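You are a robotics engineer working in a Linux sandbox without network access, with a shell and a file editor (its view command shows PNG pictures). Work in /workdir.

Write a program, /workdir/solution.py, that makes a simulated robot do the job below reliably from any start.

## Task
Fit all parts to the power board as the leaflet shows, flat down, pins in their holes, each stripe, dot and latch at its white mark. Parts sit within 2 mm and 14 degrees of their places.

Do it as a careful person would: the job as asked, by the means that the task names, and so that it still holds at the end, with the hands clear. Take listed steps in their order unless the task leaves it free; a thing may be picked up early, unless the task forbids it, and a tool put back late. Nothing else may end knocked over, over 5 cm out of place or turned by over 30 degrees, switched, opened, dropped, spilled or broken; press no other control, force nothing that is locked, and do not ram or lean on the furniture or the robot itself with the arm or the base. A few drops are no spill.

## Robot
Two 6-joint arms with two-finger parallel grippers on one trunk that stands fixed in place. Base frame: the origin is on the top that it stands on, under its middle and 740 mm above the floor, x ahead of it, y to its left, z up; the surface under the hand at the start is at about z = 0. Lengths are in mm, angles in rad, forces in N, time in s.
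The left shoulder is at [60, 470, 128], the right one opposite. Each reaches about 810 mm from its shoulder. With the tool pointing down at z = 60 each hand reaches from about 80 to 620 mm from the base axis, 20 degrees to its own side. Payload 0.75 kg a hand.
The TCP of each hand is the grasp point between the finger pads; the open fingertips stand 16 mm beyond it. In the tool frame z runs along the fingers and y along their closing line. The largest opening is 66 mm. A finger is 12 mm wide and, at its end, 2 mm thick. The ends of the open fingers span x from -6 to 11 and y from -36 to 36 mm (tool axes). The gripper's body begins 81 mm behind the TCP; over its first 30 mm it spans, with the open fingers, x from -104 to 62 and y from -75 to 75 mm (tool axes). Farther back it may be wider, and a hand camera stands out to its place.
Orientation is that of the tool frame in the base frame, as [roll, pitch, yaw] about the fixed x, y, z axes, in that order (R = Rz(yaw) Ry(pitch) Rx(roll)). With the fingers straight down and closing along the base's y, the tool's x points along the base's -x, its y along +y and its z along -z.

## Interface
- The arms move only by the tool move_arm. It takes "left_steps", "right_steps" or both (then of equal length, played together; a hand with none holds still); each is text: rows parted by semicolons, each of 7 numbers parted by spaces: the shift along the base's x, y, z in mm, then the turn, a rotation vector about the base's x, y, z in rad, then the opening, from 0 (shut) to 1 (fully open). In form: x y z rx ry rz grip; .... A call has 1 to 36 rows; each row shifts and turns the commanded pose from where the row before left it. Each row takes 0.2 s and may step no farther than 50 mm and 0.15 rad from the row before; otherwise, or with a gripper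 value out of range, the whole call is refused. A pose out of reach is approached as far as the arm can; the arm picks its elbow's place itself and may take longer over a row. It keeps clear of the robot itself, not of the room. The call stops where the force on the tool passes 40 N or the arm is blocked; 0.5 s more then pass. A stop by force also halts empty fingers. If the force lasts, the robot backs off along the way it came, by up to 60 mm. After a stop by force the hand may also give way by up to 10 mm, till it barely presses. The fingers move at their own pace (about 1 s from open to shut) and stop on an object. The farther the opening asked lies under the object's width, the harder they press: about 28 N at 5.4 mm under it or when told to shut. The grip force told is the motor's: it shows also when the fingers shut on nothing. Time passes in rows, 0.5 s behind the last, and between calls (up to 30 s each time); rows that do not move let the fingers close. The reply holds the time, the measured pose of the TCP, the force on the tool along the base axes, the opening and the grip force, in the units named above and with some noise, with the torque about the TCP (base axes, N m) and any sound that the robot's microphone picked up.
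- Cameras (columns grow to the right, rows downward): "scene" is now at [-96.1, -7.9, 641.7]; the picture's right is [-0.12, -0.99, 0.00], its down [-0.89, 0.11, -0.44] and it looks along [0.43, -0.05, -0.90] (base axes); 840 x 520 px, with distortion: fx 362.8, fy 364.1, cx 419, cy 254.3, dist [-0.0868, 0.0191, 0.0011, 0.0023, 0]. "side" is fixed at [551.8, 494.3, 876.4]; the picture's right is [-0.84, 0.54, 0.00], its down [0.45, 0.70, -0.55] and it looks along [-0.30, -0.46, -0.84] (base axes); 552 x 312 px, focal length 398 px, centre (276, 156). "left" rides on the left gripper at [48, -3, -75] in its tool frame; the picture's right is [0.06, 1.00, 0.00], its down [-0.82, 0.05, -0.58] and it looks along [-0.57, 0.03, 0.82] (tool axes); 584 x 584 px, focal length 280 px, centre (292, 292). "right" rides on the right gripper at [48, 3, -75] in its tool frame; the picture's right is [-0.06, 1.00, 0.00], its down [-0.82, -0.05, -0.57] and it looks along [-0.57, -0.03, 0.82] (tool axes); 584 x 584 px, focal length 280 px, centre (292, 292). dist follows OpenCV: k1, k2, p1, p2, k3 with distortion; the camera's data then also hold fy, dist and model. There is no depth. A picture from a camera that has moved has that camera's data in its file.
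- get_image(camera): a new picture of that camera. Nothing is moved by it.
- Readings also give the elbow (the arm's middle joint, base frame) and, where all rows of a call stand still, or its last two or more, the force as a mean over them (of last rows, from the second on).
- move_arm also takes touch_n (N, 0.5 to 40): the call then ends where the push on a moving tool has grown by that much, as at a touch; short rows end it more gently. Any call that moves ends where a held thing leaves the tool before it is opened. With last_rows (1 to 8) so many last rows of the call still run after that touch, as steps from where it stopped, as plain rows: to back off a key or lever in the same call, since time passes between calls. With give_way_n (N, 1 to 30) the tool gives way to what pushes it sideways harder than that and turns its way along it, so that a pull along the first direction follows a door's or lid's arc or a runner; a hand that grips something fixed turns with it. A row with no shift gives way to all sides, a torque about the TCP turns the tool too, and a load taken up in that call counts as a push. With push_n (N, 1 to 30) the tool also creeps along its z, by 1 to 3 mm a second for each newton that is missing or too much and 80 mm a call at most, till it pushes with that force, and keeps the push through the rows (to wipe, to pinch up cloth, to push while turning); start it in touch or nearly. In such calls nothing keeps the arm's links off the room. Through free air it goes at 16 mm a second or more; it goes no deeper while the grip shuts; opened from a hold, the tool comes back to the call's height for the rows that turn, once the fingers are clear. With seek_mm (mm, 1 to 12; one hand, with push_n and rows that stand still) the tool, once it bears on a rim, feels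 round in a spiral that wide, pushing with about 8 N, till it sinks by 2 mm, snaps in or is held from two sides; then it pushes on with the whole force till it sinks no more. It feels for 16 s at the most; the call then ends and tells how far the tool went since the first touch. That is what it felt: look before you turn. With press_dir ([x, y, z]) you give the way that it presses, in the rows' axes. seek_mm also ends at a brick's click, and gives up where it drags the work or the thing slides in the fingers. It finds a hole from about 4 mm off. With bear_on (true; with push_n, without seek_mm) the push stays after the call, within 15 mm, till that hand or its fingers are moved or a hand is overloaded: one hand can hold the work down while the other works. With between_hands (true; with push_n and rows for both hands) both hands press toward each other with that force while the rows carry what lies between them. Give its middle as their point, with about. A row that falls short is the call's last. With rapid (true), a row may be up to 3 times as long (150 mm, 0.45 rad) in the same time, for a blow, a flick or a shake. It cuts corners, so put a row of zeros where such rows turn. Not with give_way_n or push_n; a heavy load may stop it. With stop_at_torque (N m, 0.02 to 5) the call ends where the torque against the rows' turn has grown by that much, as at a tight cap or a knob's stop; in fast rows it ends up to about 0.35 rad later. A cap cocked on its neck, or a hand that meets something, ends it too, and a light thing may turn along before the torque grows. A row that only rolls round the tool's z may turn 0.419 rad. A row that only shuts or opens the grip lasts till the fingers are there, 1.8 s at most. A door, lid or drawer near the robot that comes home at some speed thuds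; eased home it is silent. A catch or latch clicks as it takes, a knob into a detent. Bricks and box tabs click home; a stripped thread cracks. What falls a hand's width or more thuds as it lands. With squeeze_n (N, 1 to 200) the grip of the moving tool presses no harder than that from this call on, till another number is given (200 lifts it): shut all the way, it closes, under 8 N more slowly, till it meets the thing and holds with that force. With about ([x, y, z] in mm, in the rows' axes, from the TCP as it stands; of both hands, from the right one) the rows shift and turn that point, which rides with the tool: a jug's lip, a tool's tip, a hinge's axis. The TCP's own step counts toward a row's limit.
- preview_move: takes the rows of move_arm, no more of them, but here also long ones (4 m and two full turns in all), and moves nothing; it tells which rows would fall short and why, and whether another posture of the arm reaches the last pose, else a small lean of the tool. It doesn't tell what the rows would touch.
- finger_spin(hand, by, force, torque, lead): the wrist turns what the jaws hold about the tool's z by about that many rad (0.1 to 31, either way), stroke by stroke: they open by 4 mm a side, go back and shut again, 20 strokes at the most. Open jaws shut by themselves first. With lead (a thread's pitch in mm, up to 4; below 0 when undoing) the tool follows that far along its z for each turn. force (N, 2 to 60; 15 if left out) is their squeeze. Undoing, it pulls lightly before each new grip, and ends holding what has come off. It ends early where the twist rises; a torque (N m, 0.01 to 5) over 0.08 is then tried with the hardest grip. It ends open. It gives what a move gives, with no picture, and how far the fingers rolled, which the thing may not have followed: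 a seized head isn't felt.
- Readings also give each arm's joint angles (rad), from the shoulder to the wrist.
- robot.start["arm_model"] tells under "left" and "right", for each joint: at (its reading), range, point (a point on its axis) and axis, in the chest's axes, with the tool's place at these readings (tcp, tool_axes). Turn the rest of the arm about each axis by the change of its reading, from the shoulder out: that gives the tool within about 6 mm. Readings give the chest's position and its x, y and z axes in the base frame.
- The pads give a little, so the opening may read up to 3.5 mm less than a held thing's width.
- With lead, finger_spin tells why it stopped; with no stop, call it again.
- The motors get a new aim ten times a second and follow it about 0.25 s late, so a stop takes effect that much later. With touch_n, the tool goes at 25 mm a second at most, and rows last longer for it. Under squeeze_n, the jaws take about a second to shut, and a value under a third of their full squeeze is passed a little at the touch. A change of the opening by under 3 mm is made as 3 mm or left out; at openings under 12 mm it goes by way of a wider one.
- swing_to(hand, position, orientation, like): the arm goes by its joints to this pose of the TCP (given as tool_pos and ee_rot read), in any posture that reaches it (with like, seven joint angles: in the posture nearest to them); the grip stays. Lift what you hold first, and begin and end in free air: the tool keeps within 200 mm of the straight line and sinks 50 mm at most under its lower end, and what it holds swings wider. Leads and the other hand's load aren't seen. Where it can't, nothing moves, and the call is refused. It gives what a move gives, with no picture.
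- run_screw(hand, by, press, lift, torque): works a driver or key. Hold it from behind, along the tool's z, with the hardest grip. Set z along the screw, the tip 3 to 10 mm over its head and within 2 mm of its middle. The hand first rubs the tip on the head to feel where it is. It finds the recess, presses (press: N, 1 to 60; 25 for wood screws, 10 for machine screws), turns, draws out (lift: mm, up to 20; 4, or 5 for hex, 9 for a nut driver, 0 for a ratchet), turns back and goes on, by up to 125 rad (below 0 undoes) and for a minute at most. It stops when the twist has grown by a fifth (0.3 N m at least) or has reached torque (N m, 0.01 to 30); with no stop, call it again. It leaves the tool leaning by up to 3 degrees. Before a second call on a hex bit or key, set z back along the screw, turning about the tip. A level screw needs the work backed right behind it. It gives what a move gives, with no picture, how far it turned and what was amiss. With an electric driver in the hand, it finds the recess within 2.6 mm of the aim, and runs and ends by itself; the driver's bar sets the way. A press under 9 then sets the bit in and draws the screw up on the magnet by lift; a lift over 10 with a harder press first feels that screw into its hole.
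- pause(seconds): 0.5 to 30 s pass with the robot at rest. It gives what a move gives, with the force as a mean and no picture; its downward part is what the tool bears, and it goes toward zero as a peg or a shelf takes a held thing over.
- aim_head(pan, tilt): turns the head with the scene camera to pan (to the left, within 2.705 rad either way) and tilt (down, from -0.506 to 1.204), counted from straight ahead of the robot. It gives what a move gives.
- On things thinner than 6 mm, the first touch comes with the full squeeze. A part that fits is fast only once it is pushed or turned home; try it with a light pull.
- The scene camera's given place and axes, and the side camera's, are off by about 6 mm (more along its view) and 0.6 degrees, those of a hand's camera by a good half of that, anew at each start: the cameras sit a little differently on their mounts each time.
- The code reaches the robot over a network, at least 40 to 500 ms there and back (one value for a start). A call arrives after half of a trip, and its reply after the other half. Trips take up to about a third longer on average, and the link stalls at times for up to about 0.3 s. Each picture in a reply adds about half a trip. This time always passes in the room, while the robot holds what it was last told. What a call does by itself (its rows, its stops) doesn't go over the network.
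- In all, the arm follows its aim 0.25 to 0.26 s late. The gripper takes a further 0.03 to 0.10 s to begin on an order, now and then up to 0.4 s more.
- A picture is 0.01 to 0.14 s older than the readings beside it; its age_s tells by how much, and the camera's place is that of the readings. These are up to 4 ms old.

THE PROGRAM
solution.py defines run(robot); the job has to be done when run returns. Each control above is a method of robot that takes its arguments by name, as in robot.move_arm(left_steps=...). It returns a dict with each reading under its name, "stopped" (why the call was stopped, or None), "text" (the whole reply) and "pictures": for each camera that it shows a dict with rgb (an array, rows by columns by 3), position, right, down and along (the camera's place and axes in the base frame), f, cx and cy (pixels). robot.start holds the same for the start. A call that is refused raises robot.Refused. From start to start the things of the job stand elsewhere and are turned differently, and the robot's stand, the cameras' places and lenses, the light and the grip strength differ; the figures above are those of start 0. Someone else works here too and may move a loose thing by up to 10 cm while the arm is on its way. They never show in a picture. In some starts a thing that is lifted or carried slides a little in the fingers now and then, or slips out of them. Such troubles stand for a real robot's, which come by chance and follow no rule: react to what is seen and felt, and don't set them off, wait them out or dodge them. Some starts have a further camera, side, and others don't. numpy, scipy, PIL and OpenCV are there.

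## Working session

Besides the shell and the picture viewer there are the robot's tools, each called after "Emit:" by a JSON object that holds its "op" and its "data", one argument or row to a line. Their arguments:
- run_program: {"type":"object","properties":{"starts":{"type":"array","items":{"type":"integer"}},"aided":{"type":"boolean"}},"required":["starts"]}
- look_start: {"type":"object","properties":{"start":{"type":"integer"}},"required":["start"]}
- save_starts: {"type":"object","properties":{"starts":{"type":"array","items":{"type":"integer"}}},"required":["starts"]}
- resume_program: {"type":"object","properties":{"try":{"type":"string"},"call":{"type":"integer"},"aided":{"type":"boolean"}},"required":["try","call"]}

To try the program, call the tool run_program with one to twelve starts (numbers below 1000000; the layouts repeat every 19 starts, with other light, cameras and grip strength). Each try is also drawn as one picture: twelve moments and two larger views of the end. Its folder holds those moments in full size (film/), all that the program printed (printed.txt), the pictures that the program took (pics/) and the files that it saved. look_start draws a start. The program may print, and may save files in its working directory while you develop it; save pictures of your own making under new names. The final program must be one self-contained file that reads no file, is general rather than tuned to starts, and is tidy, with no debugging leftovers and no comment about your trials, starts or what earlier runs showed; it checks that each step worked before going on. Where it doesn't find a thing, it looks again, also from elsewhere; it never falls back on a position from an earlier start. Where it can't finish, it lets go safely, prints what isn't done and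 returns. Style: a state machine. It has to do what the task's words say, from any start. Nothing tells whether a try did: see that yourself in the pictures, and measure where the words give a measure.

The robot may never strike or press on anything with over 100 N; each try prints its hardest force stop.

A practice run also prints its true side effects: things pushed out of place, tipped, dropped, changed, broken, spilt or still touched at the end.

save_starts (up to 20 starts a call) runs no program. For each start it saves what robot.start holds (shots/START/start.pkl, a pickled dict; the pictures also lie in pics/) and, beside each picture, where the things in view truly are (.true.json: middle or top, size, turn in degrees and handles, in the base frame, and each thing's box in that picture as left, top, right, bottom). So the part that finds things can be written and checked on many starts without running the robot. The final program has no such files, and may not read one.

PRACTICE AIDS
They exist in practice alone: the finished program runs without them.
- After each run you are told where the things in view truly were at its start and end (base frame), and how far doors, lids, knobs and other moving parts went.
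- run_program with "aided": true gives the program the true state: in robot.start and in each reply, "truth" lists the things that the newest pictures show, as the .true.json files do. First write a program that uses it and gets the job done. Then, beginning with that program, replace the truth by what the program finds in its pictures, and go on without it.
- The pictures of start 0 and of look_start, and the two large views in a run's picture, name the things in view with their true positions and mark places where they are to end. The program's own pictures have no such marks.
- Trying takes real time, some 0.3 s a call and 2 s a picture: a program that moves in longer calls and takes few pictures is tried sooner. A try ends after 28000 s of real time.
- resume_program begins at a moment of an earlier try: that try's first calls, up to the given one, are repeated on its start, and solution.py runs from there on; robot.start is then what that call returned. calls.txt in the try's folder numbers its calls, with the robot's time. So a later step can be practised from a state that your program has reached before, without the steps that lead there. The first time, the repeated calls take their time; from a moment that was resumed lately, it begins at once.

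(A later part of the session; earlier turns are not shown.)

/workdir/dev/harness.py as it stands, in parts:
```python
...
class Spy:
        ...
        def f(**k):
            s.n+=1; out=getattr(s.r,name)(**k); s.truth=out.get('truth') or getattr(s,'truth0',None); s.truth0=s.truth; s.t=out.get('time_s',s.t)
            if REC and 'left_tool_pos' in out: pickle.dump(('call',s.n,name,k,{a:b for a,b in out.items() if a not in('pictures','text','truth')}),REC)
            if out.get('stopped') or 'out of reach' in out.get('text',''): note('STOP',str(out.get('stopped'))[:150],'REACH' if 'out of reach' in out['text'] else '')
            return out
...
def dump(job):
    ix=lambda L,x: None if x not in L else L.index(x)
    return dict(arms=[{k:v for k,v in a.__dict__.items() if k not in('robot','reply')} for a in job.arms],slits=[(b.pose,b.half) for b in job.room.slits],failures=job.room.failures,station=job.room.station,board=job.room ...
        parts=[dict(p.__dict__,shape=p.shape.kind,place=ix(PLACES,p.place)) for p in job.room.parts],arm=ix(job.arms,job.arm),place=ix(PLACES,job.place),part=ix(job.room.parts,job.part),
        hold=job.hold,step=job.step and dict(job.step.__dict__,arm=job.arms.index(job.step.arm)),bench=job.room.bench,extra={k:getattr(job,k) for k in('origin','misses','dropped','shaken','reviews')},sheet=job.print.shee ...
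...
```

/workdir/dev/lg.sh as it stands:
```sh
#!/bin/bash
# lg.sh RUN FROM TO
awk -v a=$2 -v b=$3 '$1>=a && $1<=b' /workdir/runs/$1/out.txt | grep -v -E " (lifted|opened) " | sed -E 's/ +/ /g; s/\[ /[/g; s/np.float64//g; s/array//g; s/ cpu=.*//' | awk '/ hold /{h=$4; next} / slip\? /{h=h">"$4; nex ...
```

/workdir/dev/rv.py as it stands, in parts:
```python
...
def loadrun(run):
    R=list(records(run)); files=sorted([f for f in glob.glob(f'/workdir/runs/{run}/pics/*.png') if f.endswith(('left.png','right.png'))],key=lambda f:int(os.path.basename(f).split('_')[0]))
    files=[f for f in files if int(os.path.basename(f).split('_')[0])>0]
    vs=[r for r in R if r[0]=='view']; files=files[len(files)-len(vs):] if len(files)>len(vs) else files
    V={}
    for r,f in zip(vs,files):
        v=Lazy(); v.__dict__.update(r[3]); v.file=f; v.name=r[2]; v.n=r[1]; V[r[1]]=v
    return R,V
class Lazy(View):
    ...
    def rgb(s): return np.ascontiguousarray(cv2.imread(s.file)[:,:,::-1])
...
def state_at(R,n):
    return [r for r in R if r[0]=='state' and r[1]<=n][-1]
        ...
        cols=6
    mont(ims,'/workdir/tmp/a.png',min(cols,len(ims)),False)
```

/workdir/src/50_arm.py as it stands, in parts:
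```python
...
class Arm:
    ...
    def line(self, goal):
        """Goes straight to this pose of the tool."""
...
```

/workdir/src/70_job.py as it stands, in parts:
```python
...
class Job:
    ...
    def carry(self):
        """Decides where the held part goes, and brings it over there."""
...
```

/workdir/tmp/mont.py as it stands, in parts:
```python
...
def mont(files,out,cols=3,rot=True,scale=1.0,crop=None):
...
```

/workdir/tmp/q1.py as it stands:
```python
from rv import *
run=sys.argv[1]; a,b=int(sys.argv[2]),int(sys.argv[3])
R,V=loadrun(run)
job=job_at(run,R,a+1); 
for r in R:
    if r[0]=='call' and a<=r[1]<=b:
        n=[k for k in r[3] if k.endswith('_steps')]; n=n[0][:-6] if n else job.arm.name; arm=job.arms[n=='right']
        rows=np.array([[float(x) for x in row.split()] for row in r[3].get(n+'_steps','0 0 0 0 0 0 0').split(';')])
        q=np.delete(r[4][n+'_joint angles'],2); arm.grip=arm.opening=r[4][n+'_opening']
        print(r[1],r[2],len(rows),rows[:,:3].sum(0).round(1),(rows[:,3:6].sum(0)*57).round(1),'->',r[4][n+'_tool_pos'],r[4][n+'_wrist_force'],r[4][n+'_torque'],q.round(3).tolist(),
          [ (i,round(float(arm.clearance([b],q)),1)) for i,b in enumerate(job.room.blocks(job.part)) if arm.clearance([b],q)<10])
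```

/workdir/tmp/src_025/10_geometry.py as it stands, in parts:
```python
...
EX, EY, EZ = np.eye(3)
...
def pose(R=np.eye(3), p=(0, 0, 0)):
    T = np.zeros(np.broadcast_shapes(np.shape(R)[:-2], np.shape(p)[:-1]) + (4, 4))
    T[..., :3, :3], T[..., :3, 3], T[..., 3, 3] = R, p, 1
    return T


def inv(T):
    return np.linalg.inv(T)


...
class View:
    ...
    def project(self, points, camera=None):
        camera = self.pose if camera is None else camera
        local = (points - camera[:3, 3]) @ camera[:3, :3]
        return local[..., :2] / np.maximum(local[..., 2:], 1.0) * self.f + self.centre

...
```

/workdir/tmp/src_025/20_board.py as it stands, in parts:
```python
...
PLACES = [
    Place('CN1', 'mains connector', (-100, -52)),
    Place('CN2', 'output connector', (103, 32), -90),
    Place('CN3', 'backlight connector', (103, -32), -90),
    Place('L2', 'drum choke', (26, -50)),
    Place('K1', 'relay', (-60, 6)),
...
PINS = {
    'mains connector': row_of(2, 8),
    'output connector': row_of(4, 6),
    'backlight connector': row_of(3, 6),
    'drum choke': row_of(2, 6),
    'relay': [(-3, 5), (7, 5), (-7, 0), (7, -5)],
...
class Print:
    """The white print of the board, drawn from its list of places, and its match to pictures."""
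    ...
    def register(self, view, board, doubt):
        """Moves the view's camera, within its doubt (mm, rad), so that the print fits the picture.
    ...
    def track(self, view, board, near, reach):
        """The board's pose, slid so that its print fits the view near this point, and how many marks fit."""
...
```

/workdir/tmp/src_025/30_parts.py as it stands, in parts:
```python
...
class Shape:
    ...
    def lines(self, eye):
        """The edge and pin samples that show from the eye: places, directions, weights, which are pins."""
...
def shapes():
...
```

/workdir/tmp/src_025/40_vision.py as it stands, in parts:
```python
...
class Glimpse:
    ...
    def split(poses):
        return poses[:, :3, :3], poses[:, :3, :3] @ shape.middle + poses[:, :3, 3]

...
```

```bash
cd /workdir; dev/lg.sh 025_start44 835 1240 | grep -v -E "sight|draw_out|^[0-9]+ draw" | cut -c1-140 | head -120
```

```text
lift carry 838 carry cost 0.0 final [304. 18.3 24. ]
insert 840 miss [-1.7 -1.9 41.4 -0.5 -0.8 -0.7] [1.1 -1.4 2.8] q 2.5 30
842 miss [0.6 -0.3 14.8 0.4 -0. 0.1] [0.7 -2.4 2.2] q 2.7 21
844 miss [-0. 0.5 7.1 0.4 0. 0.3] [1.5 -2. 2.5] q 2.7 16
847 miss [-0.4 -0.3 -0. 0.5 0.3 0.6] [1.8 -3.3 12.2] q 2.9 14
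847 in after 0 top 3.0 [0. 0. 0.]
check 855 CHECK T2 q 3.4 tight 3.3 [0.4 -0.5 -0. 0. -0. 0.2] [-0. -0.4 0.7 0.9 -1.6 0.6]
choose resurvey 884 station moved [-1. -0. 0.]
survey 886 slits [-0.6 1.1] 0.24 0.39
886 slits [0.6 0.2] -0.08 0.32
choose examine C2 892 examined small capacitor q 2.5 tilt 3 [345.5 -220.5 24.2] moved [1.1 0.1 0.3] 6
grasp 892 plan right cost 0.0 final open 23.6 closing [-0.3 -0.9 0. ] tilt 3
899 arrived [-0.2 -0.8 0.2] [0. 0.1 -0.1] dz -0.3 [1.2 1.5 3.7]
901 shut 11.6 of 12.6 33.0
lift carry 904 carry cost 0.2 final [400.8 -108. 24. ]
insert 906 miss [1.5 -0.1 37.8 0.4 -0.3 -0.8] [-7.9 -8.9 -1.8] q 2.6 28
908 miss [-0.1 0.3 18.1 -0.3 0.2 0.3] [0.9 2.2 3.1] q 2.6 23
910 miss [0.5 0.1 7.6 -0.4 0.3 0.6] [1.4 2.8 3.9] q 2.4 18
913 miss [-0.3 -0.9 1.4 -0.5 0.3 0.4] [-0.5 -0.4 7.1] q 2.5 15
915 miss [1.1 0.3 0.3 -0.9 0.4 0.2] [-8.5 -11. 4. ] q 2.4 16
915 in after 0 top 3.0 [-0.5 1.7 -0.3]
check 923 CHECK C2 q 2.9 tight -1.2 [4.4 14.3 -4.9 30.5 -97.9 88.5] [4.4 14.3 -4.9 30.5 -97.9 88.5]
923 SETBACK check it does not sit right
recover choose examine C2 930 examined small capacitor q 2.9 tilt 89 [405.3 -94.5 30.6] moved [-0. -0.5 0.5] 180
grasp 931 plan left cost 7.8 rest 1 open 23.6 closing [1. -0.2 0. ] tilt 45
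937 arrived [-3.5 2.1 1.2] [0.5 0.9 -0.3] dz -3.3 [-10.3 10.5 1.9]
939 shut 11.6 of 12.6 33.2
lift carry 942 carry cost 6.1 rest 1 [259.9 146.5 14. ]
stand 944 miss [-0.1 0.3 41.3 0. -0.5 0.6] [5.4 -4.7 -2.5] q 1.0 
946 miss [1.5 0.6 17.3 0.2 -0.2 0.2] [2. -1. 3.6] q 0.2 
948 miss [-0. -0. 8.2 -0.8 0.1 0.9] [0.9 -0.3 4. ] q 0.1 
951 miss [0.7 -0.9 4. -0.4 0.1 0.8] [-1.4 -1.4 3.8] q -0.2 
953 miss [0.8 -0.9 4.1 -0.8 0.2 1. ] [2.3 -4.8 6.3] q -0.0 
955 miss [3. 1.6 14.7 -0.1 -0.3 1.3] [-0.7 0.4 -5.8] q 0.2 
957 miss [2.4 5.4 17.6 0.1 -0.3 0. ] [1.7 -3. -5.3] q 0.2 
959 miss [1.8 3.3 16.7 -0.7 -1.1 -0.5] [4.5 -1.9 -0.1] q 0.1 
962 miss [-0.6 1.7 5. -2.1 -1.8 -0.1] [1.7 -0.2 4.3] q -0.1 
964 miss [1.1 -3.2 3.9 -1.7 -1.6 0.5] [-5.9 4.2 5.5] q -0.3 
966 miss [1.4 -3.4 12.9 -1.6 -1.7 -9.9] [0.3 -1.9 -4.9] q -0.1 
968 miss [-6.8 2.9 16.9 -0.5 0.3 -0.9] [6.8 -4.4 -3.4] q 0.3 
970 miss [-2.5 1.3 18.5 -1.4 -0.9 0.8] [0.5 -0.7 2.9] q 0.1 
973 miss [-0.7 0.1 4.1 -2. -1.2 0.2] [0.7 -1.1 7.1] q -0.2 
975 miss [1.4 -0.5 3.8 -1.4 -0.8 0.3] [-6.2 4.8 5.6] q -0.3 
977 miss [2.4 0.7 11.9 -1.4 -0.9 19.3] [0.1 -1. -5.7] q -0.3 
979 miss [-2.8 -0.9 16.5 0.3 0. 0.4] [-5.6 3.5 0.6] q 0.0 
981 miss [-2.5 -2.5 11.3 -0.2 -0.5 1.1] [1.7 0.4 3.7] q -0.1 
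984 miss [-3.2 -2. 3.6 -0.6 -0.3 0.1] [0.5 -1. 4.9] q -0.1 
986 miss [0.7 -0.3 3.6 -0.5 -0.1 1. ] [-6.8 2.2 4.8] q -0.2 
988 miss [2.8 0.4 13.2 -0.3 -0.1 -9. ] [-0.7 -1.2 -4.9] q 0.1 
990 miss [2.4 -4.3 16.9 -0. -0.4 -0.5] [6.9 -4.3 -3.2] q -0.0 
992 miss [-0.1 -4.4 13.4 -0.6 -0.9 -0.7] [4.6 -4.1 -0.3] q -0.0 
995 miss [0. -4.3 5.8 -1.9 -1.6 0.9] [1.3 -0.9 4.5] q -0.3 
997 miss [0.4 -1.1 3.8 -2.3 -1.7 0.1] [3. -6. 6.2] q -0.3 
999 miss [3. 3.3 13.3 -1.9 -2.7 -19.5] [0. -1. -6.1] q -0.2 
1001 miss [4.3 -2.7 16.6 0. 0.3 1.6] [6.3 -3.9 -3. ] q -0.1 
1003 miss [4.1 -2.1 15.3 -1.1 -0.6 1.3] [3.1 -2. 0.6] q -0.2 
1006 miss [0.7 -2.1 3.9 -2.4 -1.2 1.5] [0.9 -0.2 3.5] q -0.4 
1008 miss [0.4 -1.5 3.8 -3.2 -1.2 1.8] [4.1 -5. 4.5] q -0.4 
1010 miss [0.2 -0.2 15.7 -3.4 -0.5 39.8] [-0.3 0.5 -5.8] q -0.3 
1012 miss [2.9 3.1 15.8 0.2 -0.2 -0.6] [-6.6 3. 1.4] q 0.2>0.8 
1014 miss [3.4 2.6 8.4 0.3 -0.1 -0.4] [-4.8 4.7 3. ] q 0.0 
1017 miss [3. -0.8 3.4 -0.4 -0.6 -1.2] [0.9 0.2 5.8] q -0.1 
1019 miss [2.2 -1.7 3.2 -0.6 -0.2 -0.4] [9. -4.1 5. ] q -0.1 
1021 miss [0.9 -2.1 17.7 -0.5 -1.2 -20.3] [0.9 -0.7 -5.9] q 0.3 
1023 miss [-2.2 5.1 16.1 0.2 0.3 -0.1] [4.8 -5. -3.4] q -0.1 
1025 miss [0.1 2.7 15.8 -0.8 -0.5 0.5] [3.4 -2.4 1.3] q -0.1 
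1028 miss [-0.2 1.8 3.9 -1.9 -0.8 0.5] [-1.8 1.7 8.3] q -0.3 
1030 miss [-0.2 -0.5 3.5 -1.8 -0.6 0.5] [-3.5 6.6 5.4] q -0.1 
1031 SETBACK stand the pins did not drop in
recover carry 1034 carry cost 6.2 rest 1 [259.9 146.5 14. ]
stand 1036 miss [-1.6 0.6 37.8 0.1 -0.1 1.1] [-4. 9.2 0.4] q 1.8 
1038 miss [-1.7 -1.1 15.7 0.4 -0.5 -0.3] [1.1 -1. 2.8] q 1.0 
1040 miss [0.5 0.9 8.3 0.3 -0.5 -0.1] [-0.3 -0.7 2.7] q 0.7 
1043 miss [0.9 0.5 3.1 0.8 -0.6 -0. ] [-2.9 9.8 4.8] q 0.3 
1045 miss [-0.1 -1.4 3.1 0.8 -0.8 -0. ] [-1. 9. 4.7] q 0.3 
1047 miss [-0.8 -3.2 12. 0.3 -0.6 -0.6] [-0.1 0.2 -5. ] q 0.7 
1049 miss [-0.6 -5.1 18. -0. 0.3 0.3] [-0.4 0.2 -5.2] q 1.3 
1051 miss [0.2 -5.2 12.5 -0.7 0.1 0.8] [2.9 -9.3 -2. ] q 0.7 
1054 miss [1.3 -3.1 3.3 -1.6 -0.2 0.9] [1.5 -6.1 0.6] q 0.8 
1056 miss [0.8 -0.4 2.9 -1.6 -0.6 0.9] [2.9 -9.2 5.8] q 0.4 
1058 miss [1.3 -2.4 20.1 -2.6 -1. -9.1] [0.1 0.4 -4.2] q 1.0 
1060 miss [4.4 -2.2 16.5 -0.2 -0.2 -0.1] [-3. 9. -0.3] q 0.9 
1062 miss [2.5 -2.6 11.6 -0.4 -0.3 0.5] [-0.3 0.4 2.7] q 0.7 
1065 miss [1.7 -1.5 3. -0.3 -0.4 0.4] [-0.4 0.2 4.9] q 0.6 
1067 miss [0.7 0.3 2.8 0.1 -0.7 0.3] [5.3 -11.9 5.2] q 0.3 
1069 miss [-1.3 -0.8 18.4 -0.8 -0.6 19.9] [0.6 1.8 -5.2] q 1.0 
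1071 miss [3.3 2.4 15. -0.1 0.4 0.7] [2.3 -9.6 -3.2] q 0.8 
1073 miss [3.1 1.7 12.9 -0.4 0.4 -0. ] [2.4 -6.4 -1.3] q 0.7 
1076 miss [2.6 -0.4 6.5 -1.9 -0. -0.2] [0.8 -2.3 2.9] q 0.5 
1078 miss [0. -0.6 3.1 -2. -0.7 0.1] [2.2 -4.1 5.7] q 0.3 
1080 miss [-1.2 -2.1 13.5 -2.3 -0.8 -9.5] [0.2 -0.4 -5.2] q 0.9 
1082 miss [-0.2 3.5 18.4 -0.6 0.3 -0.1] [-2.2 8.9 1. ] q 1.2 
1084 miss [-0.5 4.2 10.2 -1. -0.2 0.6] [1.3 -1.9 2.8] q 0.6 
1087 miss [0.4 2. 3.1 -0.6 -0.2 0.2] [-2.2 8.1 4.7] q 0.2 
1089 miss [0.5 -1.5 3. -0.5 -0.3 0.4] [-1.4 9.8 4.9] q 0.5 
1089 in after 4 top 6.5 [-0.9 -0.6 -3. ]
choose resurvey 1123 station moved [-0. 1. 0.]
survey 1125 slits [-0.6 -0.1] 0.36 0.43
1125 slits [0.8 -1.1] 0.07 0.39
choose examine C2 1131 examined small capacitor q 3.9 tilt 90 [255.3 131.6 21.4] moved [-5.3 -13.8 -7. ] 118
grasp 1132 plan left cost 6.6 rest 1 open 23.6 closing [0.2 1. 0. ] tilt 40
1138 arrived [-0.7 -1.3 1.7] [0.7 -0.4 -0.1] dz -1.8 [-2.9 9. 0.6]
1140 shut 11.6 of 12.6 32.8
lift carry 1143 carry cost 5.2 rest 1 [260.7 -221.5 14. ]
stand 1145 miss [4.2 2.1 34.1 -1. -0. -1.9] [1. -2.2 3.4] q 2.9 60
1147 miss [1.9 0.8 7.3 1.1 0.2 0.7] [-1.6 3.7 2.6] q 2.3 
1149 miss [0. 0.3 4.6 1.3 0.3 0.5] [-7.6 16.5 1.1] q 2.5 
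1152 miss [-0. -1.1 -0.4 1.6 0.4 -0.2] [-3.2 15.4 6.2] q 1.5 
1152 in after 0 top 3.0 [0. 0. 0.]
choose examine C2 1164 examined small capacitor q 3.0 tilt 0 [261.1 -222.4 23.7] moved [1.1 0.7 -0.3] 4
grasp 1164 plan right cost 0.0 final open 23.6 closing [-1. 0.3 0. ] tilt 0
1170 arrived [-0.4 -0.9 0.5] [-0.2 0.3 -0.3] dz -0.5 [1.2 1.7 3.8]
1172 shut 11.6 of 12.6 33.5
lift carry 1175 carry cost 0.0 final [400.9 -108. 24. ]
insert 1177 miss [-0.5 -4.9 35.1 -0. 0.3 -1.9] [-7.8 -7.3 -1.7] q 1.7 30
1179 miss [0.2 2.9 18.5 0. 0. -0.3] [1. 2.2 3.1] q 1.9 27
1181 miss [-0.9 1.8 8.4 0. 0.1 0.3] [1.8 1.4 3.6] q 1.9 25
1184 miss [-0.2 0.2 3.6 -0.1 0.1 -0. ] [-1.7 -1. 0.9] q 1.6 25
1186 miss [-0.1 0. -1. -0.3 0.5 0.1] [-5.8 -2.7 6.9] q 1.7 21
1186 in after 0 top 3.6 [1.6 -1. 1. ]
```

```bash
cd /workdir/dev; export PYTHONPATH=.:$PYTHONPATH; cat > hv.py <<'E'
"""hv.py RUN n.. : zoom on the held part (or last fit) in the view at call n; pins of the fit in cyan, goal pins in green."""
from rv import *
run=sys.argv[1]; R,V=loadrun(run); ims=[]; S0=280
for n in map(int,sys.argv[2:]):
    v=V[max(k for k in V if k<=n)]; r=[r for r in R if r[0]=='fit' and r[1]<=v.n and r[2][:5] in(' hold',' sigh')][-1]; kind,T,k=r[3]; st=state_at(R,n)[4]
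    end=st['step']['end'] if st['step'] else T; mid=carry(T,shapes()[kind].middle*.6) if r[1]==v.n else end[:3,3]+6*EZ; c=v.project(mid); half=int((shapes()[kind].radius+6)*v.f/((mid-v.pose[:3,3])@v.pose[:3,2])); S=S0/(2*half)
    M=np.array([[-S,0,S0/2+S*c[0]],[0,-S,S0/2+S*c[1]]]); im=cv2.warpAffine(v.rgb[:,:,::-1],M,(S0,S0),flags=cv2.INTER_CUBIC)
    im=(255*(im/255.)**.65).astype(np.uint8); px=lambda P:(v.project(P)@M[:,:2].T+M[:,2])
    if r[1]==v.n:
        for p in px(carry(T,np.c_[PINS[kind],-4*np.ones(len(PINS[kind]))])): cv2.circle(im,tuple(p.astype(int)),2,(255,255,0),-1)
        for p in px(carry(T,shapes()[kind].lines(carry(inv(T),v.pose[:3,3]))[0][::3])): cv2.circle(im,tuple(p.astype(int)),0,(255,0,255),-1)
    cv2.putText(im,str(v.n),(3,14),0,.5,(0,255,255)); ims.append(im)
mont(ims,'/workdir/tmp/a.png',6,False)
E
python3 hv.py 025_start44 903 910 913 915 921 923 941 948 951 953 1040 1087 1089 1096 1181 1184 1186 1192; python3 ../tmp/q1.py 025_start44 910 921 | cut -c1-220
```

```text
911 move_arm 2 [-1.5  0.7 -5.6] [0. 0. 0.] -> [407.6, -100.6, 53.1] [0.9, 1.6, 2.9] [-0.14, 0.15, -0.01] [0.841, 0.668, 1.155, -0.066, 1.4, -0.487] [(4, -1.4)]
912 move_arm 5 [0. 0. 0.] [0. 0. 0.] -> [407.6, -100.6, 52.6] [-0.5, -0.4, 7.1] [-0.11, 0.17, -0.05] [0.841, 0.668, 1.155, -0.066, 1.398, -0.487] [(4, -1.4)]
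914 move_arm 13 [2.2 4.5 0. ] [0. 0. 0.] -> [409.1, -99.0, 51.4] [-8.5, -11.0, 4.0] [0.03, -0.08, 0.02] [0.843, 0.681, 1.14, -0.07, 1.407, -0.487] [(4, -3.7)]
916 move_arm 4 [ 0.3 -1.   0. ] [0. 0. 0.] -> [409.8, -97.3, 50.5] [-2.1, -2.2, 9.8] [-0.33, 0.25, -0.02] [0.843, 0.682, 1.138, -0.07, 1.398, -0.485] [(4, -3.8)]
917 move_arm 1 [0.  0.  3.1] [0. 0. 0.] -> [409.8, -97.2, 50.5] [-5.7, -5.6, 6.5] [0.02, -0.06, 0.02] [0.843, 0.682, 1.138, -0.07, 1.396, -0.485] [(4, -3.9)]
918 move_arm 1 [0. 0. 0.] [0. 0. 0.] -> [409.4, -97.9, 45.1] [-1.0, -0.9, 2.6] [-0.16, 0.11, -0.02] [0.843, 0.693, 1.138, -0.07, 1.396, -0.485] [(1, 6.6), (4, -9.4)]
919 move_arm 5 [ 3.   3.2 43.8] [ 2.5 -2.2  0.2] -> [409.4, -96.7, 65.3] [0.3, 0.1, -4.8] [0.16, -0.15, 0.01] [0.845, 0.667, 1.115, -0.068, 1.433, -0.49] []
920 move_arm 4 [ 0.7 -2.5 25.4] [-0.2 -0.1 -0.4] -> [410.2, -97.5, 91.5] [-0.9, -1.0, -4.9] [0.22, -0.07, 0.03] [0.843, 0.644, 1.066, -0.07, 1.501, -0.494] []
```

View /workdir/tmp/a.png

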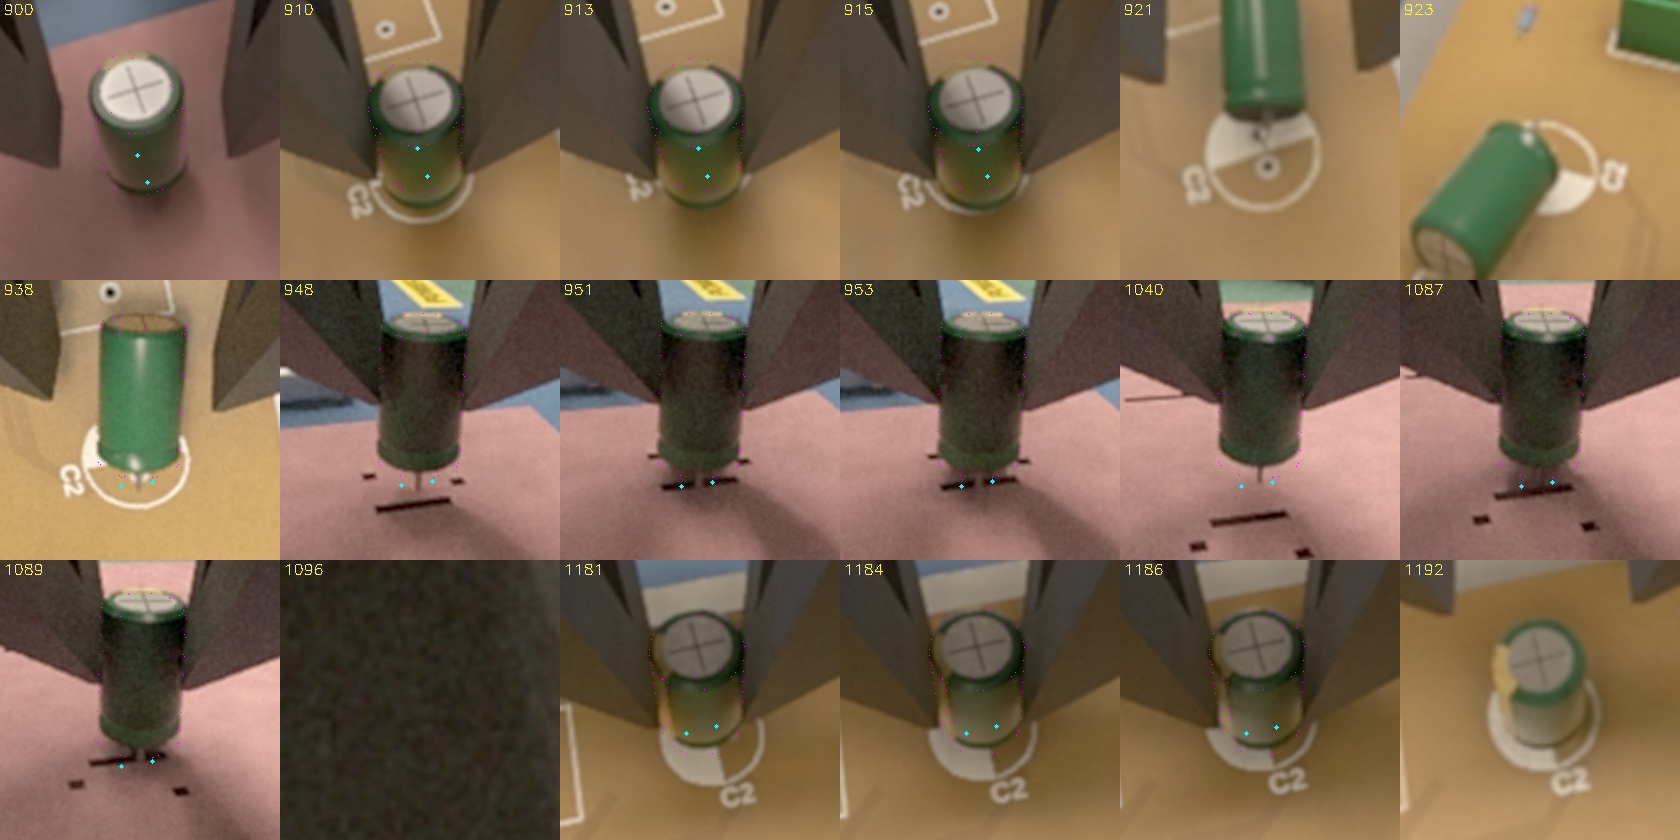

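```bash
cd /workdir; sed -n '/^class Print/,$p' src/20_board.py
```

```text
class Print:
    """The white print of the board, drawn from its list of places, and its match to pictures."""
    HALF = BOARD_HALF + 12

    def __init__(self):
        step = 0.1
        sheet = np.full([2 * round(h / step) + 1 for h in self.HALF[::-1]], 200, np.uint8)
        keys, self.letters = [], [(x, -69, 0) for x in range(-36, 29, 8)]

        def fill(T, outline, value):
            points = (carry(T, np.c_[outline, np.zeros(len(outline))])[:, :2] + self.HALF) / step
            cv2.fillPoly(sheet, [np.round(points * 16).astype(np.int32)], value, cv2.LINE_8, 4)

        def disc(centre, radius, start=0.0, end=2 * np.pi):
            angles = np.linspace(start, end, 60)
            return np.add(centre, radius * np.c_[np.cos(angles), np.sin(angles)])

        fill(pose(), corners_of(*-BOARD_HALF, *BOARD_HALF), 50)
        for place in PLACES:
            T, kind, spots = place.pose, place.kind, list(PINS[place.kind])
            if kind in FRAMES:
                half = np.array(FRAMES[kind]) / 2
                fill(T, corners_of(*(-half - 0.3), *(half + 0.3)), 250)
                fill(T, corners_of(*(-half + 0.4), *(half - 0.4)), 50)
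                spots += corners_of(*-half, *half)
            else:
                fill(T, disc((0, 0), RINGS[kind] + 0.3), 250)
                fill(T, disc((0, 0), RINGS[kind] - 0.4), 50)
                if kind != 'drum choke':
                    fill(T, disc((0, 0), RINGS[kind], np.pi / 2, 1.5 * np.pi), 250)
                    spots += [(0, RINGS[kind]), (0, -RINGS[kind])]
            if kind in TABS:
                fill(T, corners_of(*TABS[kind]), 250)
            if kind in DOTS:
                fill(T, disc(DOTS[kind], 1.6), 250)
            for pin in PINS[kind]:
                fill(T, disc(pin, 1.8), 200)
                fill(T, disc(pin, 0.9), 15)
            keys += list(carry(T, np.c_[spots, np.zeros(len(spots))]))
            below = abs(T[1, :2]) @ FRAMES[kind] / 2 if kind in FRAMES else RINGS[kind]
            self.letters.append(T[:3, 3] + (1.5, -below - 4.0, 0))
        self.keys = np.array(keys)
        self.middles = np.array([place.pose[:3, 3] for place in PLACES])
        sheet = sheet.astype(np.float32)
        self.sheets = {n * step: cv2.GaussianBlur(sheet, (0, 0), 2.5 + 0.35 * n)[::n, ::n].copy()
                       for n in (5, 10, 30)}

    def learn(self, views, board):
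        """Adds the lettering, as these views show it, to the marks: it stays in sight as the board fills."""
        blue = mosaic(views, board, self.HALF, 0.5, lambda flat: flat[..., 2])
        brown, white = np.percentile(blue[40:-40, 40:-40], (50, 99))
        for key in self.letters:
            x, y = np.round((key[:2] + self.HALF) / 0.5).astype(int)
            window = np.s_[y - 7:y + 7, x - 13:x + 14]
            self.sheets[0.5][window] = 50 + 200 * (blue[window] - brown) / (white - brown)
        self.keys, self.letters = np.vstack([self.keys, *self.letters]), []

    @staticmethod
    def whiteness(rgb):
        """0 on the board's brown, 1 on all that is white, grey or blue."""
        rgb = cv2.GaussianBlur(rgb.astype(np.float32), (0, 0), 0.6) + 6
        return np.clip((rgb[..., 2] / rgb[..., 0] - 0.4) / 0.4, 0, 1)

    def search(self, view, guess, reach, angles, scales=(1.0,)):
        """The best fit of the whole print near a guess: its score, pose and apparent scale."""
        step, best = 3.0, (-1.0, guess, 1.0)
        sheet, image = self.sheets[step], self.whiteness(view.rgb)
        for angle, scale in itertools.product(angles, scales):
            plane = guess @ pose(rz(angle))
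            flat, valid = view.flatten(image, plane, (self.HALF + reach) * scale, step * scale / 2)
            flat[~valid] = 0.5
            scores = cv2.matchTemplate(cv2.pyrDown(flat), sheet, cv2.TM_CCOEFF_NORMED)
            _, score, _, at = cv2.minMaxLoc(scores)
            if score > best[0]:
                shift = (np.array(at) * step - reach) * scale
                best = (score, plane @ pose(p=(*shift, 0)), scale)
        return best

    def marks(self, view, board, coarse, reach):
        """Points of the print and the pixels where they show, sought within reach of their guess."""
        step, radius, keys = (1.0, 17, self.middles) if coarse else (0.5, 9, self.keys)
        blue = view.rgb[..., 2].astype(np.float32)
        if coarse:
            blue = cv2.GaussianBlur(blue, (0, 0), 0.8)
        slack = math.ceil(reach / step)
        flat, valid = view.flatten(blue, board, self.HALF + slack * step, step)
        points, found = [], []
        for key in keys:
            x, y = np.round((key[:2] + self.HALF) / step).astype(int) - radius
            side = 2 * radius + 1
            window = np.s_[y:y + side + 2 * slack, x:x + side + 2 * slack]
            if not valid[y + slack:y + slack + side, x + slack:x + slack + side].all():
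                continue
            scores = cv2.matchTemplate(flat[window], self.sheets[step][y:y + side, x:x + side],
                                       cv2.TM_CCOEFF_NORMED)
            _, score, _, (i, j) = cv2.minMaxLoc(scores)
            if score < (0.5 if coarse else 0.75) or not (0 < i < 2 * slack and 0 < j < 2 * slack):
                continue
            peak = [0.5 * (a - c) / min(a - 2 * b + c, -1e-6)
                    for a, b, c in (scores[j, i - 1:i + 2], scores[j - 1:j + 2, i])]
            points.append(key)
            found.append(key + [*((np.array([i, j]) + peak - slack) * step), 0])
        if not points:
            return np.zeros((0, 3)), np.zeros((0, 2))
        return np.array(points), view.project(carry(board, found))

    def register(self, view, board, doubt):
        """Moves the view's camera, within its doubt (mm, rad), so that the print fits the picture.

        Gives the points of the print that fit and their pixels."""
        prior = view.pose
        stages = [(True, 9), (True, 4)] * (doubt[0] > 4) + [(False, 3)] + [(False, 1.5)]
        x = np.zeros(6)
        for coarse, reach in stages:
            points, pixels = self.marks(view, board, coarse, reach)
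            if len(points) < 4:
                view.pose = prior
                return points[:0], pixels[:0]
            world, noise = carry(board, points), 1.5 if coarse else 0.3

            def misses(x):
                return view.project(world, prior @ small(x)) - pixels

            x = least_squares(lambda x: np.r_[misses(x).ravel() / noise, x / np.repeat(doubt, 3)], x,
                              loss='soft_l1', x_scale=np.repeat([1, 0.005], 3), ftol=1e-4).x
            view.pose = prior @ small(x)
        good = np.linalg.norm(misses(x), axis=1) < 1.0
        return points[good], pixels[good]

    def track(self, view, board, near, reach):
        """The board's pose, slid so that its print fits the view near this point, and how many marks fit."""
        points, pixels = self.marks(view, board, False, reach)
        if len(points) < 3:
            return board, 0
        points = carry(board, points)
        misses, levers = (view.ground(pixels, BOARD_Z) - points)[:, :2], np.cross(EZ, points - near)[:, :2]
        A = np.concatenate([np.broadcast_to(np.eye(2), (len(points), 2, 2)), levers[..., None]], 2)
        weights, x = 1 / (0.2 ** 2 + (0.004 * lengths(levers)) ** 2), np.r_[np.median(misses, axis=0), 0]
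        for width in (1.5, 0.8, 0.5, 0.4):
            trust = weights / (1 + (lengths(A @ x - misses) / width) ** 2) ** 2
            x = np.linalg.solve(np.einsum('n,nki,nkj->ij', trust, A, A) + np.diag([1, 1, 1e4]),
                                np.einsum('n,nki,nk->i', trust, A, misses))
        slide = pose(rz(x[2]), near + (*x[:2], 0)) @ pose(p=-near)
        return slide @ board, int((lengths(A @ x - misses) < 0.6).sum())
```

```bash
cd /workdir/dev; export PYTHONPATH=.:$PYTHONPATH; cat > ../tmp/z1.py <<'E'
from rv import *
out=[]
for run in sys.argv[1:]:
  R,V=loadrun(run); states=[r for r in R if r[0]=='state']; pr=Print(); f=states[0][4]; pr.sheets[0.5],pr.keys,pr.letters=f['sheet'],f['keys'],[]
  calls={r[1]:r for r in R if r[0]=='call'}; fits={r[1]:r[3] for r in R if r[0]=='fit' and r[2].startswith(' hold')}
  for a,b in zip(states,states[1:]):
    if a[3]!='insert': continue
    board=a[4]['board']; line=[]; lab=PLACES[a[4]['place']].label
    for n in sorted(fits):
      if not a[1]<n<=b[1]: continue
      v=V[n]; kind,T,_=fits[n]; old=v.pose; board,_=pr.track(v,board,T[:3,3]*[1,1,0]+24*EZ,3)
      pts,_=pr.register(v,board,(2,0.01)); T2=v.pose@inv(old)@T; c=calls[n-1]; F=c[4][v.name+'_wrist_force']
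      line.append((n,T[2,3]-24,T2[2,3]-24,len(pts),F[2],'push_n' in c[3])); v.pose=old; del v.__dict__['rgb']
    out.append((run,lab,line))
    print(run[-2:],lab,' '.join('%s%.1f>%.1f(%d)'%('P' if p else '',z,z2,k) for n,z,z2,k,F,p in line if z<12)[:230],line[-1][0] if line else '')
pickle.dump(out,open('/workdir/tmp/z1.pkl','wb'))
E
time python3 ../tmp/z1.py 025_start44 025_start46 025_start42
```

```text
44 CN1 8.8>8.7(36) P-1.2>-1.2(24) 123
44 CN2 7.4>7.4(38) P1.8>1.9(33) P1.6>2.0(37) 11.9>12.1(39) P6.6>6.8(39) P2.1>2.3(38) 230
44 CN2 5.8>5.7(33) P3.2>3.4(33) P0.1>0.3(30) 298
44 CN3 7.2>7.6(24) P-1.2>-0.9(21) 332
44 L2 7.6>8.0(40) P-1.2>-1.0(30) 425
44 K1 7.5>7.8(37) P-1.5>-1.2(33) 459
44 L1 7.7>8.0(20) P3.2>3.5(18) P3.1>3.5(17) P4.9>5.0(20) P3.2>3.5(17) 11.8>12.1(21) P3.6>3.7(17) P2.9>3.6(16) 10.8>10.9(23) 8.4>8.7(21) P3.5>3.7(16) P0.7>0.7(16) 528
44 CX1 7.3>7.6(26) P3.5>3.4(23) P-1.3>-1.2(21) 625
44 CX2 8.1>9.1(23) P4.5>5.0(20) P-0.3>1.1(15) 720
44 T1 P5.2>5.4(44) P0.9>1.1(46) 757
44 T2 7.1>7.3(16) P-0.0>0.1(15) 847
44 C2 7.6>7.8(18) P1.4>1.6(15) P0.3>0.7(16) 915
44 C2 8.4>8.5(24) P3.6>3.6(25) P-1.0>-0.6(21) 1186
44 C2 7.7>8.1(32) P0.3>0.6(26) 1221
44 C2 8.0>7.3(9) P2.1>2.4(4) P2.0>2.4(4) P2.2>1.6(6) P2.2>2.1(6) P2.1>2.2(7) P2.1>2.3(7) 9.7>9.7(11) P2.0>2.1(5) P1.9>1.9(0) P2.1>2.2(6) P2.0>2.2(6) 11.8>11.1(6) 9.8>9.9(29) P1.8>2.2(25) P2.1>2.2(23) 11.8>11.7(27) P3.6>3.5(5) P2.1>2.4(4 1447
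44 C2 5.7>5.9(25) P2.8>3.0(24) P2.7>2.9(24) 11.8>12.0(27) P2.9>3.1(23) P3.0>3.1(24) 8.5>8.5(25) P2.9>3.1(24) P3.0>3.1(24) 10.4>10.6(27) P2.8>3.0(24) P2.9>3.1(24) P3.2>3.5(24) P2.4>2.9(24) 8.3>8.3(23) P3.0>3.0(23) P2.9>3.1(23) 11.8>11.6( 1613
46 CN1 6.3>6.4(39) P-1.8>-1.7(35) 150
46 CN2 7.1>7.2(68) P2.4>2.7(66) P-0.7>-0.4(66) 234
46 CN3 7.7>7.9(54) P-1.1>-0.7(56) 323
46 L2 8.0>7.9(59) P-0.6>-0.5(56) 416
46 K1 6.8>6.8(52) P-1.0>-0.9(48) 478
46 L1 7.7>7.8(24) P4.8>4.7(22) P4.6>4.7(23) 11.3>11.1(24) 11.7>11.6(26) P4.9>4.8(25) P2.2>2.4(20) 580
46 CX1 8.9>9.2(36) P3.4>3.3(31) P-0.2>-0.1(28) 676
46 CX2 2.8>3.0(22) P-1.0>-0.6(21) 768
46 T1 8.9>9.0(49) P3.0>3.1(50) P0.2>0.2(52) 804
46 T2 7.0>6.9(27) P3.5>3.5(26) P-0.9>-0.8(26) 840
46 C2 8.6>8.7(29) P-0.9>-1.0(24) 1012
46 C3 8.5>8.7(25) P2.8>2.9(21) P2.5>2.8(21) P3.5>3.6(25) P2.5>2.9(24) 10.4>10.5(25) P2.9>3.0(20) P2.3>2.4(17) 5.1>5.0(19) P2.7>2.9(27) P2.7>2.8(27) P2.5>2.9(22) P2.8>3.0(21) P2.6>3.0(22) P2.5>2.7(22) 9.7>9.8(28) P6.6>7.0(27) P2.4>2.9(27 1178
46 C3 8.2>8.3(18) P2.6>2.9(17) P2.6>2.6(16) P4.6>4.5(16) P2.3>2.5(16) 11.2>11.0(19) P2.5>2.8(20) P2.5>2.6(19) 11.5>11.5(21) 11.9>12.0(19) P2.7>2.8(15) P2.8>2.8(15) P2.7>2.7(18) P2.5>2.9(18) 3.6>3.5(19) P2.2>2.5(17) 1325
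46 C3 8.0>8.1(29) P-1.5>-1.3(26) 1418
46 C4 9.3>9.2(18) P2.4>2.5(18) P-1.2>-0.8(16) 1557
46 C5 8.1>8.0(26) P1.0>2.4(23) P0.9>2.3(25) P6.4>6.3(28) P-3.5>-2.1(22) 1912
46 C1 9.4>9.7(15) P4.7>5.0(16) P0.2>0.4(14) 1967
46 D1 7.6>7.4(13) P-0.4>-0.4(12) 2033
46 Q1 7.1>7.1(15) P-0.6>-0.6(13) 2128
46 C4 7.7>7.8(17) P2.0>3.0(13) P2.1>3.0(12) 10.6>10.8(20) P2.1>3.1(13) P2.0>3.1(13) 4.1>4.1(10) P-0.3>0.7(10) 2201
42 CN1 7.2>7.3(36) P-0.3>-0.3(31) 150
42 CN2 8.8>8.5(26) P2.7>2.6(24) P2.1>2.1(25) 10.8>11.2(30) P6.1>6.1(26) P-1.4>-1.4(22) 257
42 CN3 7.8>7.6(22) P-1.0>-1.0(17) 322
42 L2 7.5>7.2(36) P-1.2>-1.2(31) 414
42 K1 8.6>8.4(48) P2.2>2.5(46) P2.6>2.5(47) 10.7>10.9(54) P5.3>5.3(48) P2.4>2.5(48) 462
42 K1 8.0>8.2(50) P-1.3>-0.9(40) 497
42 L1 P-0.4>-0.2(24) 531
42 CX1 8.6>8.7(29) P-0.8>-0.4(24) 596
42 CX2 10.5>10.6(30) P-1.0>-0.9(25) 630
42 T1 11.4>11.5(38) P4.7>4.6(35) P4.5>4.4(38) P4.8>4.7(34) P4.1>4.0(37) 8.8>8.6(37) P4.6>4.5(36) P0.7>0.7(37) 742
42 T2 6.7>6.7(17) P0.5>0.5(16) 777
42 C2 11.6>11.8(16) P-1.7>-1.5(11) 811
42 C3 7.7>7.6(23) P-1.5>-1.4(19) 1400
42 C4 8.2>8.4(19) P-1.8>-1.8(17) 1465
42 C5 7.6>7.6(15) P-2.0>-1.8(13) 1557
42 C1 7.9>8.1(24) P-0.5>-0.2(24) 1653
42 D1 8.6>8.6(10) P3.8>3.8(9) P3.0>3.1(10) P3.6>3.5(9) P3.6>3.5(9) P3.6>3.5(10) P2.2>2.2(9) 10.7>10.6(12) P3.6>3.6(9) P3.4>3.5(10) P3.9>3.9(9) P-0.6>-0.6(8) 1735
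42 Q1 11.7>11.6(14) P-0.2>-0.3(12) 1829
real	0m48.460s
user	0m46.644s
sys	0m0.468s
```

```bash
cd /workdir/dev; export PYTHONPATH=.:$PYTHONPATH; cat > hv.py <<'E'
"""hv.py RUN:n,n.. RUN:n.. : zoom on the held part (or its goal) in the view at call n; pins of the fit in cyan."""
from rv import *
ims=[]; S0=int(os.environ.get('S0',230))
for arg in sys.argv[1:]:
  run,ns=arg.split(':'); run=run if '_' in run else os.environ.get('RUN','025')+'_start'+run; R,V=loadrun(run)
  for n in map(int,ns.split(',')):
    v=V[max(k for k in V if k<=n)]; r=[r for r in R if r[0]=='fit' and r[1]<=v.n and r[2][:5] in(' hold',' sigh')][-1]; kind,T,k=r[3]; st=state_at(R,n)[4]
    end=st['step']['end'] if st['step'] else T; mid=carry(T,shapes()[kind].middle*.6) if r[1]==v.n else end[:3,3]+6*EZ; c=v.project(mid); half=int((shapes()[kind].radius+6)*v.f/((mid-v.pose[:3,3])@v.pose[:3,2])); S=S0/(2*half)
    M=np.array([[-S,0,S0/2+S*c[0]],[0,-S,S0/2+S*c[1]]]); im=cv2.warpAffine(v.rgb[:,:,::-1],M,(S0,S0),flags=cv2.INTER_CUBIC)
    im=(255*(im/255.)**.65).astype(np.uint8); px=lambda P:(v.project(P)@M[:,:2].T+M[:,2])
    if r[1]==v.n:
        for p in px(carry(T,np.c_[PINS[kind],-4*np.ones(len(PINS[kind]))])): cv2.circle(im,tuple(p.astype(int)),2,(255,255,0),-1)
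        for p in px(carry(T,shapes()[kind].lines(carry(inv(T),v.pose[:3,3]))[0][::2])): cv2.circle(im,tuple(p.astype(int)),0,(255,0,255),-1)
    cv2.putText(im,run[-2:]+':'+str(v.n),(3,14),0,.5,(0,255,255)); ims.append(im)
mont(ims,'/workdir/tmp/a.png',int(os.environ.get('COLS',8)),False)
E
python3 hv.py 44:1181,1186,1192,1194,1218,1221,1227,1229 46:1009,1012,1018,1020,1172,1178,1184,1186,1319,1325,1331,1333 40:820,825,831,833 47:1075,1080,1086,1088 49:1162,1167,1173,1175 42:457,462,468,470 43:497,502,508,510; for a in "44 1210 1229" "46 1000 1020" "40 812 833" "47 1066 1088" "49 1155 1175" "43 490 510"; do set -- $a; echo "-- $a"; ./lg.sh 025_start$1 $2 $3 | grep -E "miss|in after|CHECK" | tail -5 | cut -c1-130; done
```

```text
-- 44 1210 1229
1216 miss [-1.1 -1.5 17.7 -1.9 -0. -0.5] [0.5 0.2 2.6] q 1.8 33
1218 miss [-0.8 0.4 7.7 -1.5 -0.1 -0.8] [1.3 1.3 3.4] q 1.5 31
1221 miss [1.4 1. 0.3 -1. -0.3 -1. ] [2.1 3.5 13. ] q 1.3 26
1221 in after 0 top 3.0 [0. 0. 0.]
check 1229 CHECK C2 q 3.4 tight -1.3 [-0.8 14.2 -5.3 79.1 41.6 -26.3] [-0.8 14.2 -5.3 79.1 41.6 -26.3]
-- 46 1000 1020
1007 miss [-0.6 0.6 17. 0.2 -0.1 -0.4] [1.5 1. 4.3] q 2.7 28
1009 miss [-1.1 1.1 8.6 0. -0. -0.4] [0.6 1.8 3.8] q 2.7 28
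1012 miss [-0.6 -0.3 -0.9 0.1 0. 0. ] [1.6 0.8 4. ] q 2.7 24
1012 in after 0 top 3.0 [0. 0. 0.]
check 1020 CHECK C2 q 2.3 tight 2.2 [0. 0. -1.1 3.4 1.4 -103.5] [0. 0. -1.1 3.4 1.4 -103.5]
-- 40 812 833
820 miss [-0.1 0.4 12.9 0.3 -0.3 0.3] [7.5 8.6 0.1] q 2.1 28
823 miss [-0. 0.5 1. 0.8 -0.7 0.4] [5.4 6.7 1.9] q 2.0 26
825 miss [-0.1 0.1 -0.2 1.1 -1. 0.3] [7.7 9.9 5.2] q 2.1 27
825 in after 0 top 3.0 [0.2 -2.1 0.2]
check 833 CHECK C2 q 2.3 tight 2.2 [-0.2 0.1 -1.2 -0.7 -1.4 173.6] [-0.2 0.1 -1.2 -0.7 -1.4 173.6]
-- 47 1066 1088
1075 miss [1.1 -1. 8. -0.1 0.4 -0.2] [0.9 2.4 3.8] q 1.5 20
1078 miss [1.3 -1.3 3.2 -0.1 -0. -0.5] [1.7 2.6 5.3] q 1.3 20
1080 miss [0.6 -0.3 -1. -0.4 -0.7 -0. ] [-0.2 -4.7 2. ] q 1.4 21
1080 in after 0 top 3.2 [-2. 1.6 1. ]
check 1088 CHECK C4 q 2.2 tight 2.2 [-0.5 0.6 -0.6 3.1 -0.1 134.2] [-0.5 0.6 -0.6 3.1 -0.1 134.2]
-- 49 1155 1175
1162 miss [0.1 0.3 16.5 -0.1 -0. 0.1] [0.8 1.5 2.9] q 2.3 29
1164 miss [-0.2 -0.2 8. -0. 0.2 0. ] [1. 1. 3.7] q 2.1 26
1167 miss [0.2 -0.1 -0.6 0. 0. 0.4] [0. 0.9 11.5] q 1.9 19
1167 in after 0 top 3.0 [0. 0. 0.]
check 1175 CHECK C4 q 2.2 tight 2.1 [-0.2 0.7 -1. 5.3 -1.9 134.8] [-0.2 0.7 -1. 5.3 -1.9 134.8]
-- 43 490 510
497 miss [-1.5 3.9 15.9 -0.2 -0.1 -0.1] [5.4 -8.4 1.4] q 3.3 62
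500 miss [0.2 1.5 5.3 -1.3 -1.7 -0.1] [1.9 -3.2 3.3] q 3.3 57
502 miss [1.1 -0.5 2.7 -1.5 -2.3 0. ] [-7.3 12.6 4. ] q 3.3 52
502 in after 3 top 5.3 [-1.2 -1.4 -2.7]
check 510 CHECK K1 q 3.5 tight 2.5 [2.3 -1.2 4.1 0.2 -1.6 0.6] [2.3 -1.2 4.1 0.2 -1.6 0.6]
```

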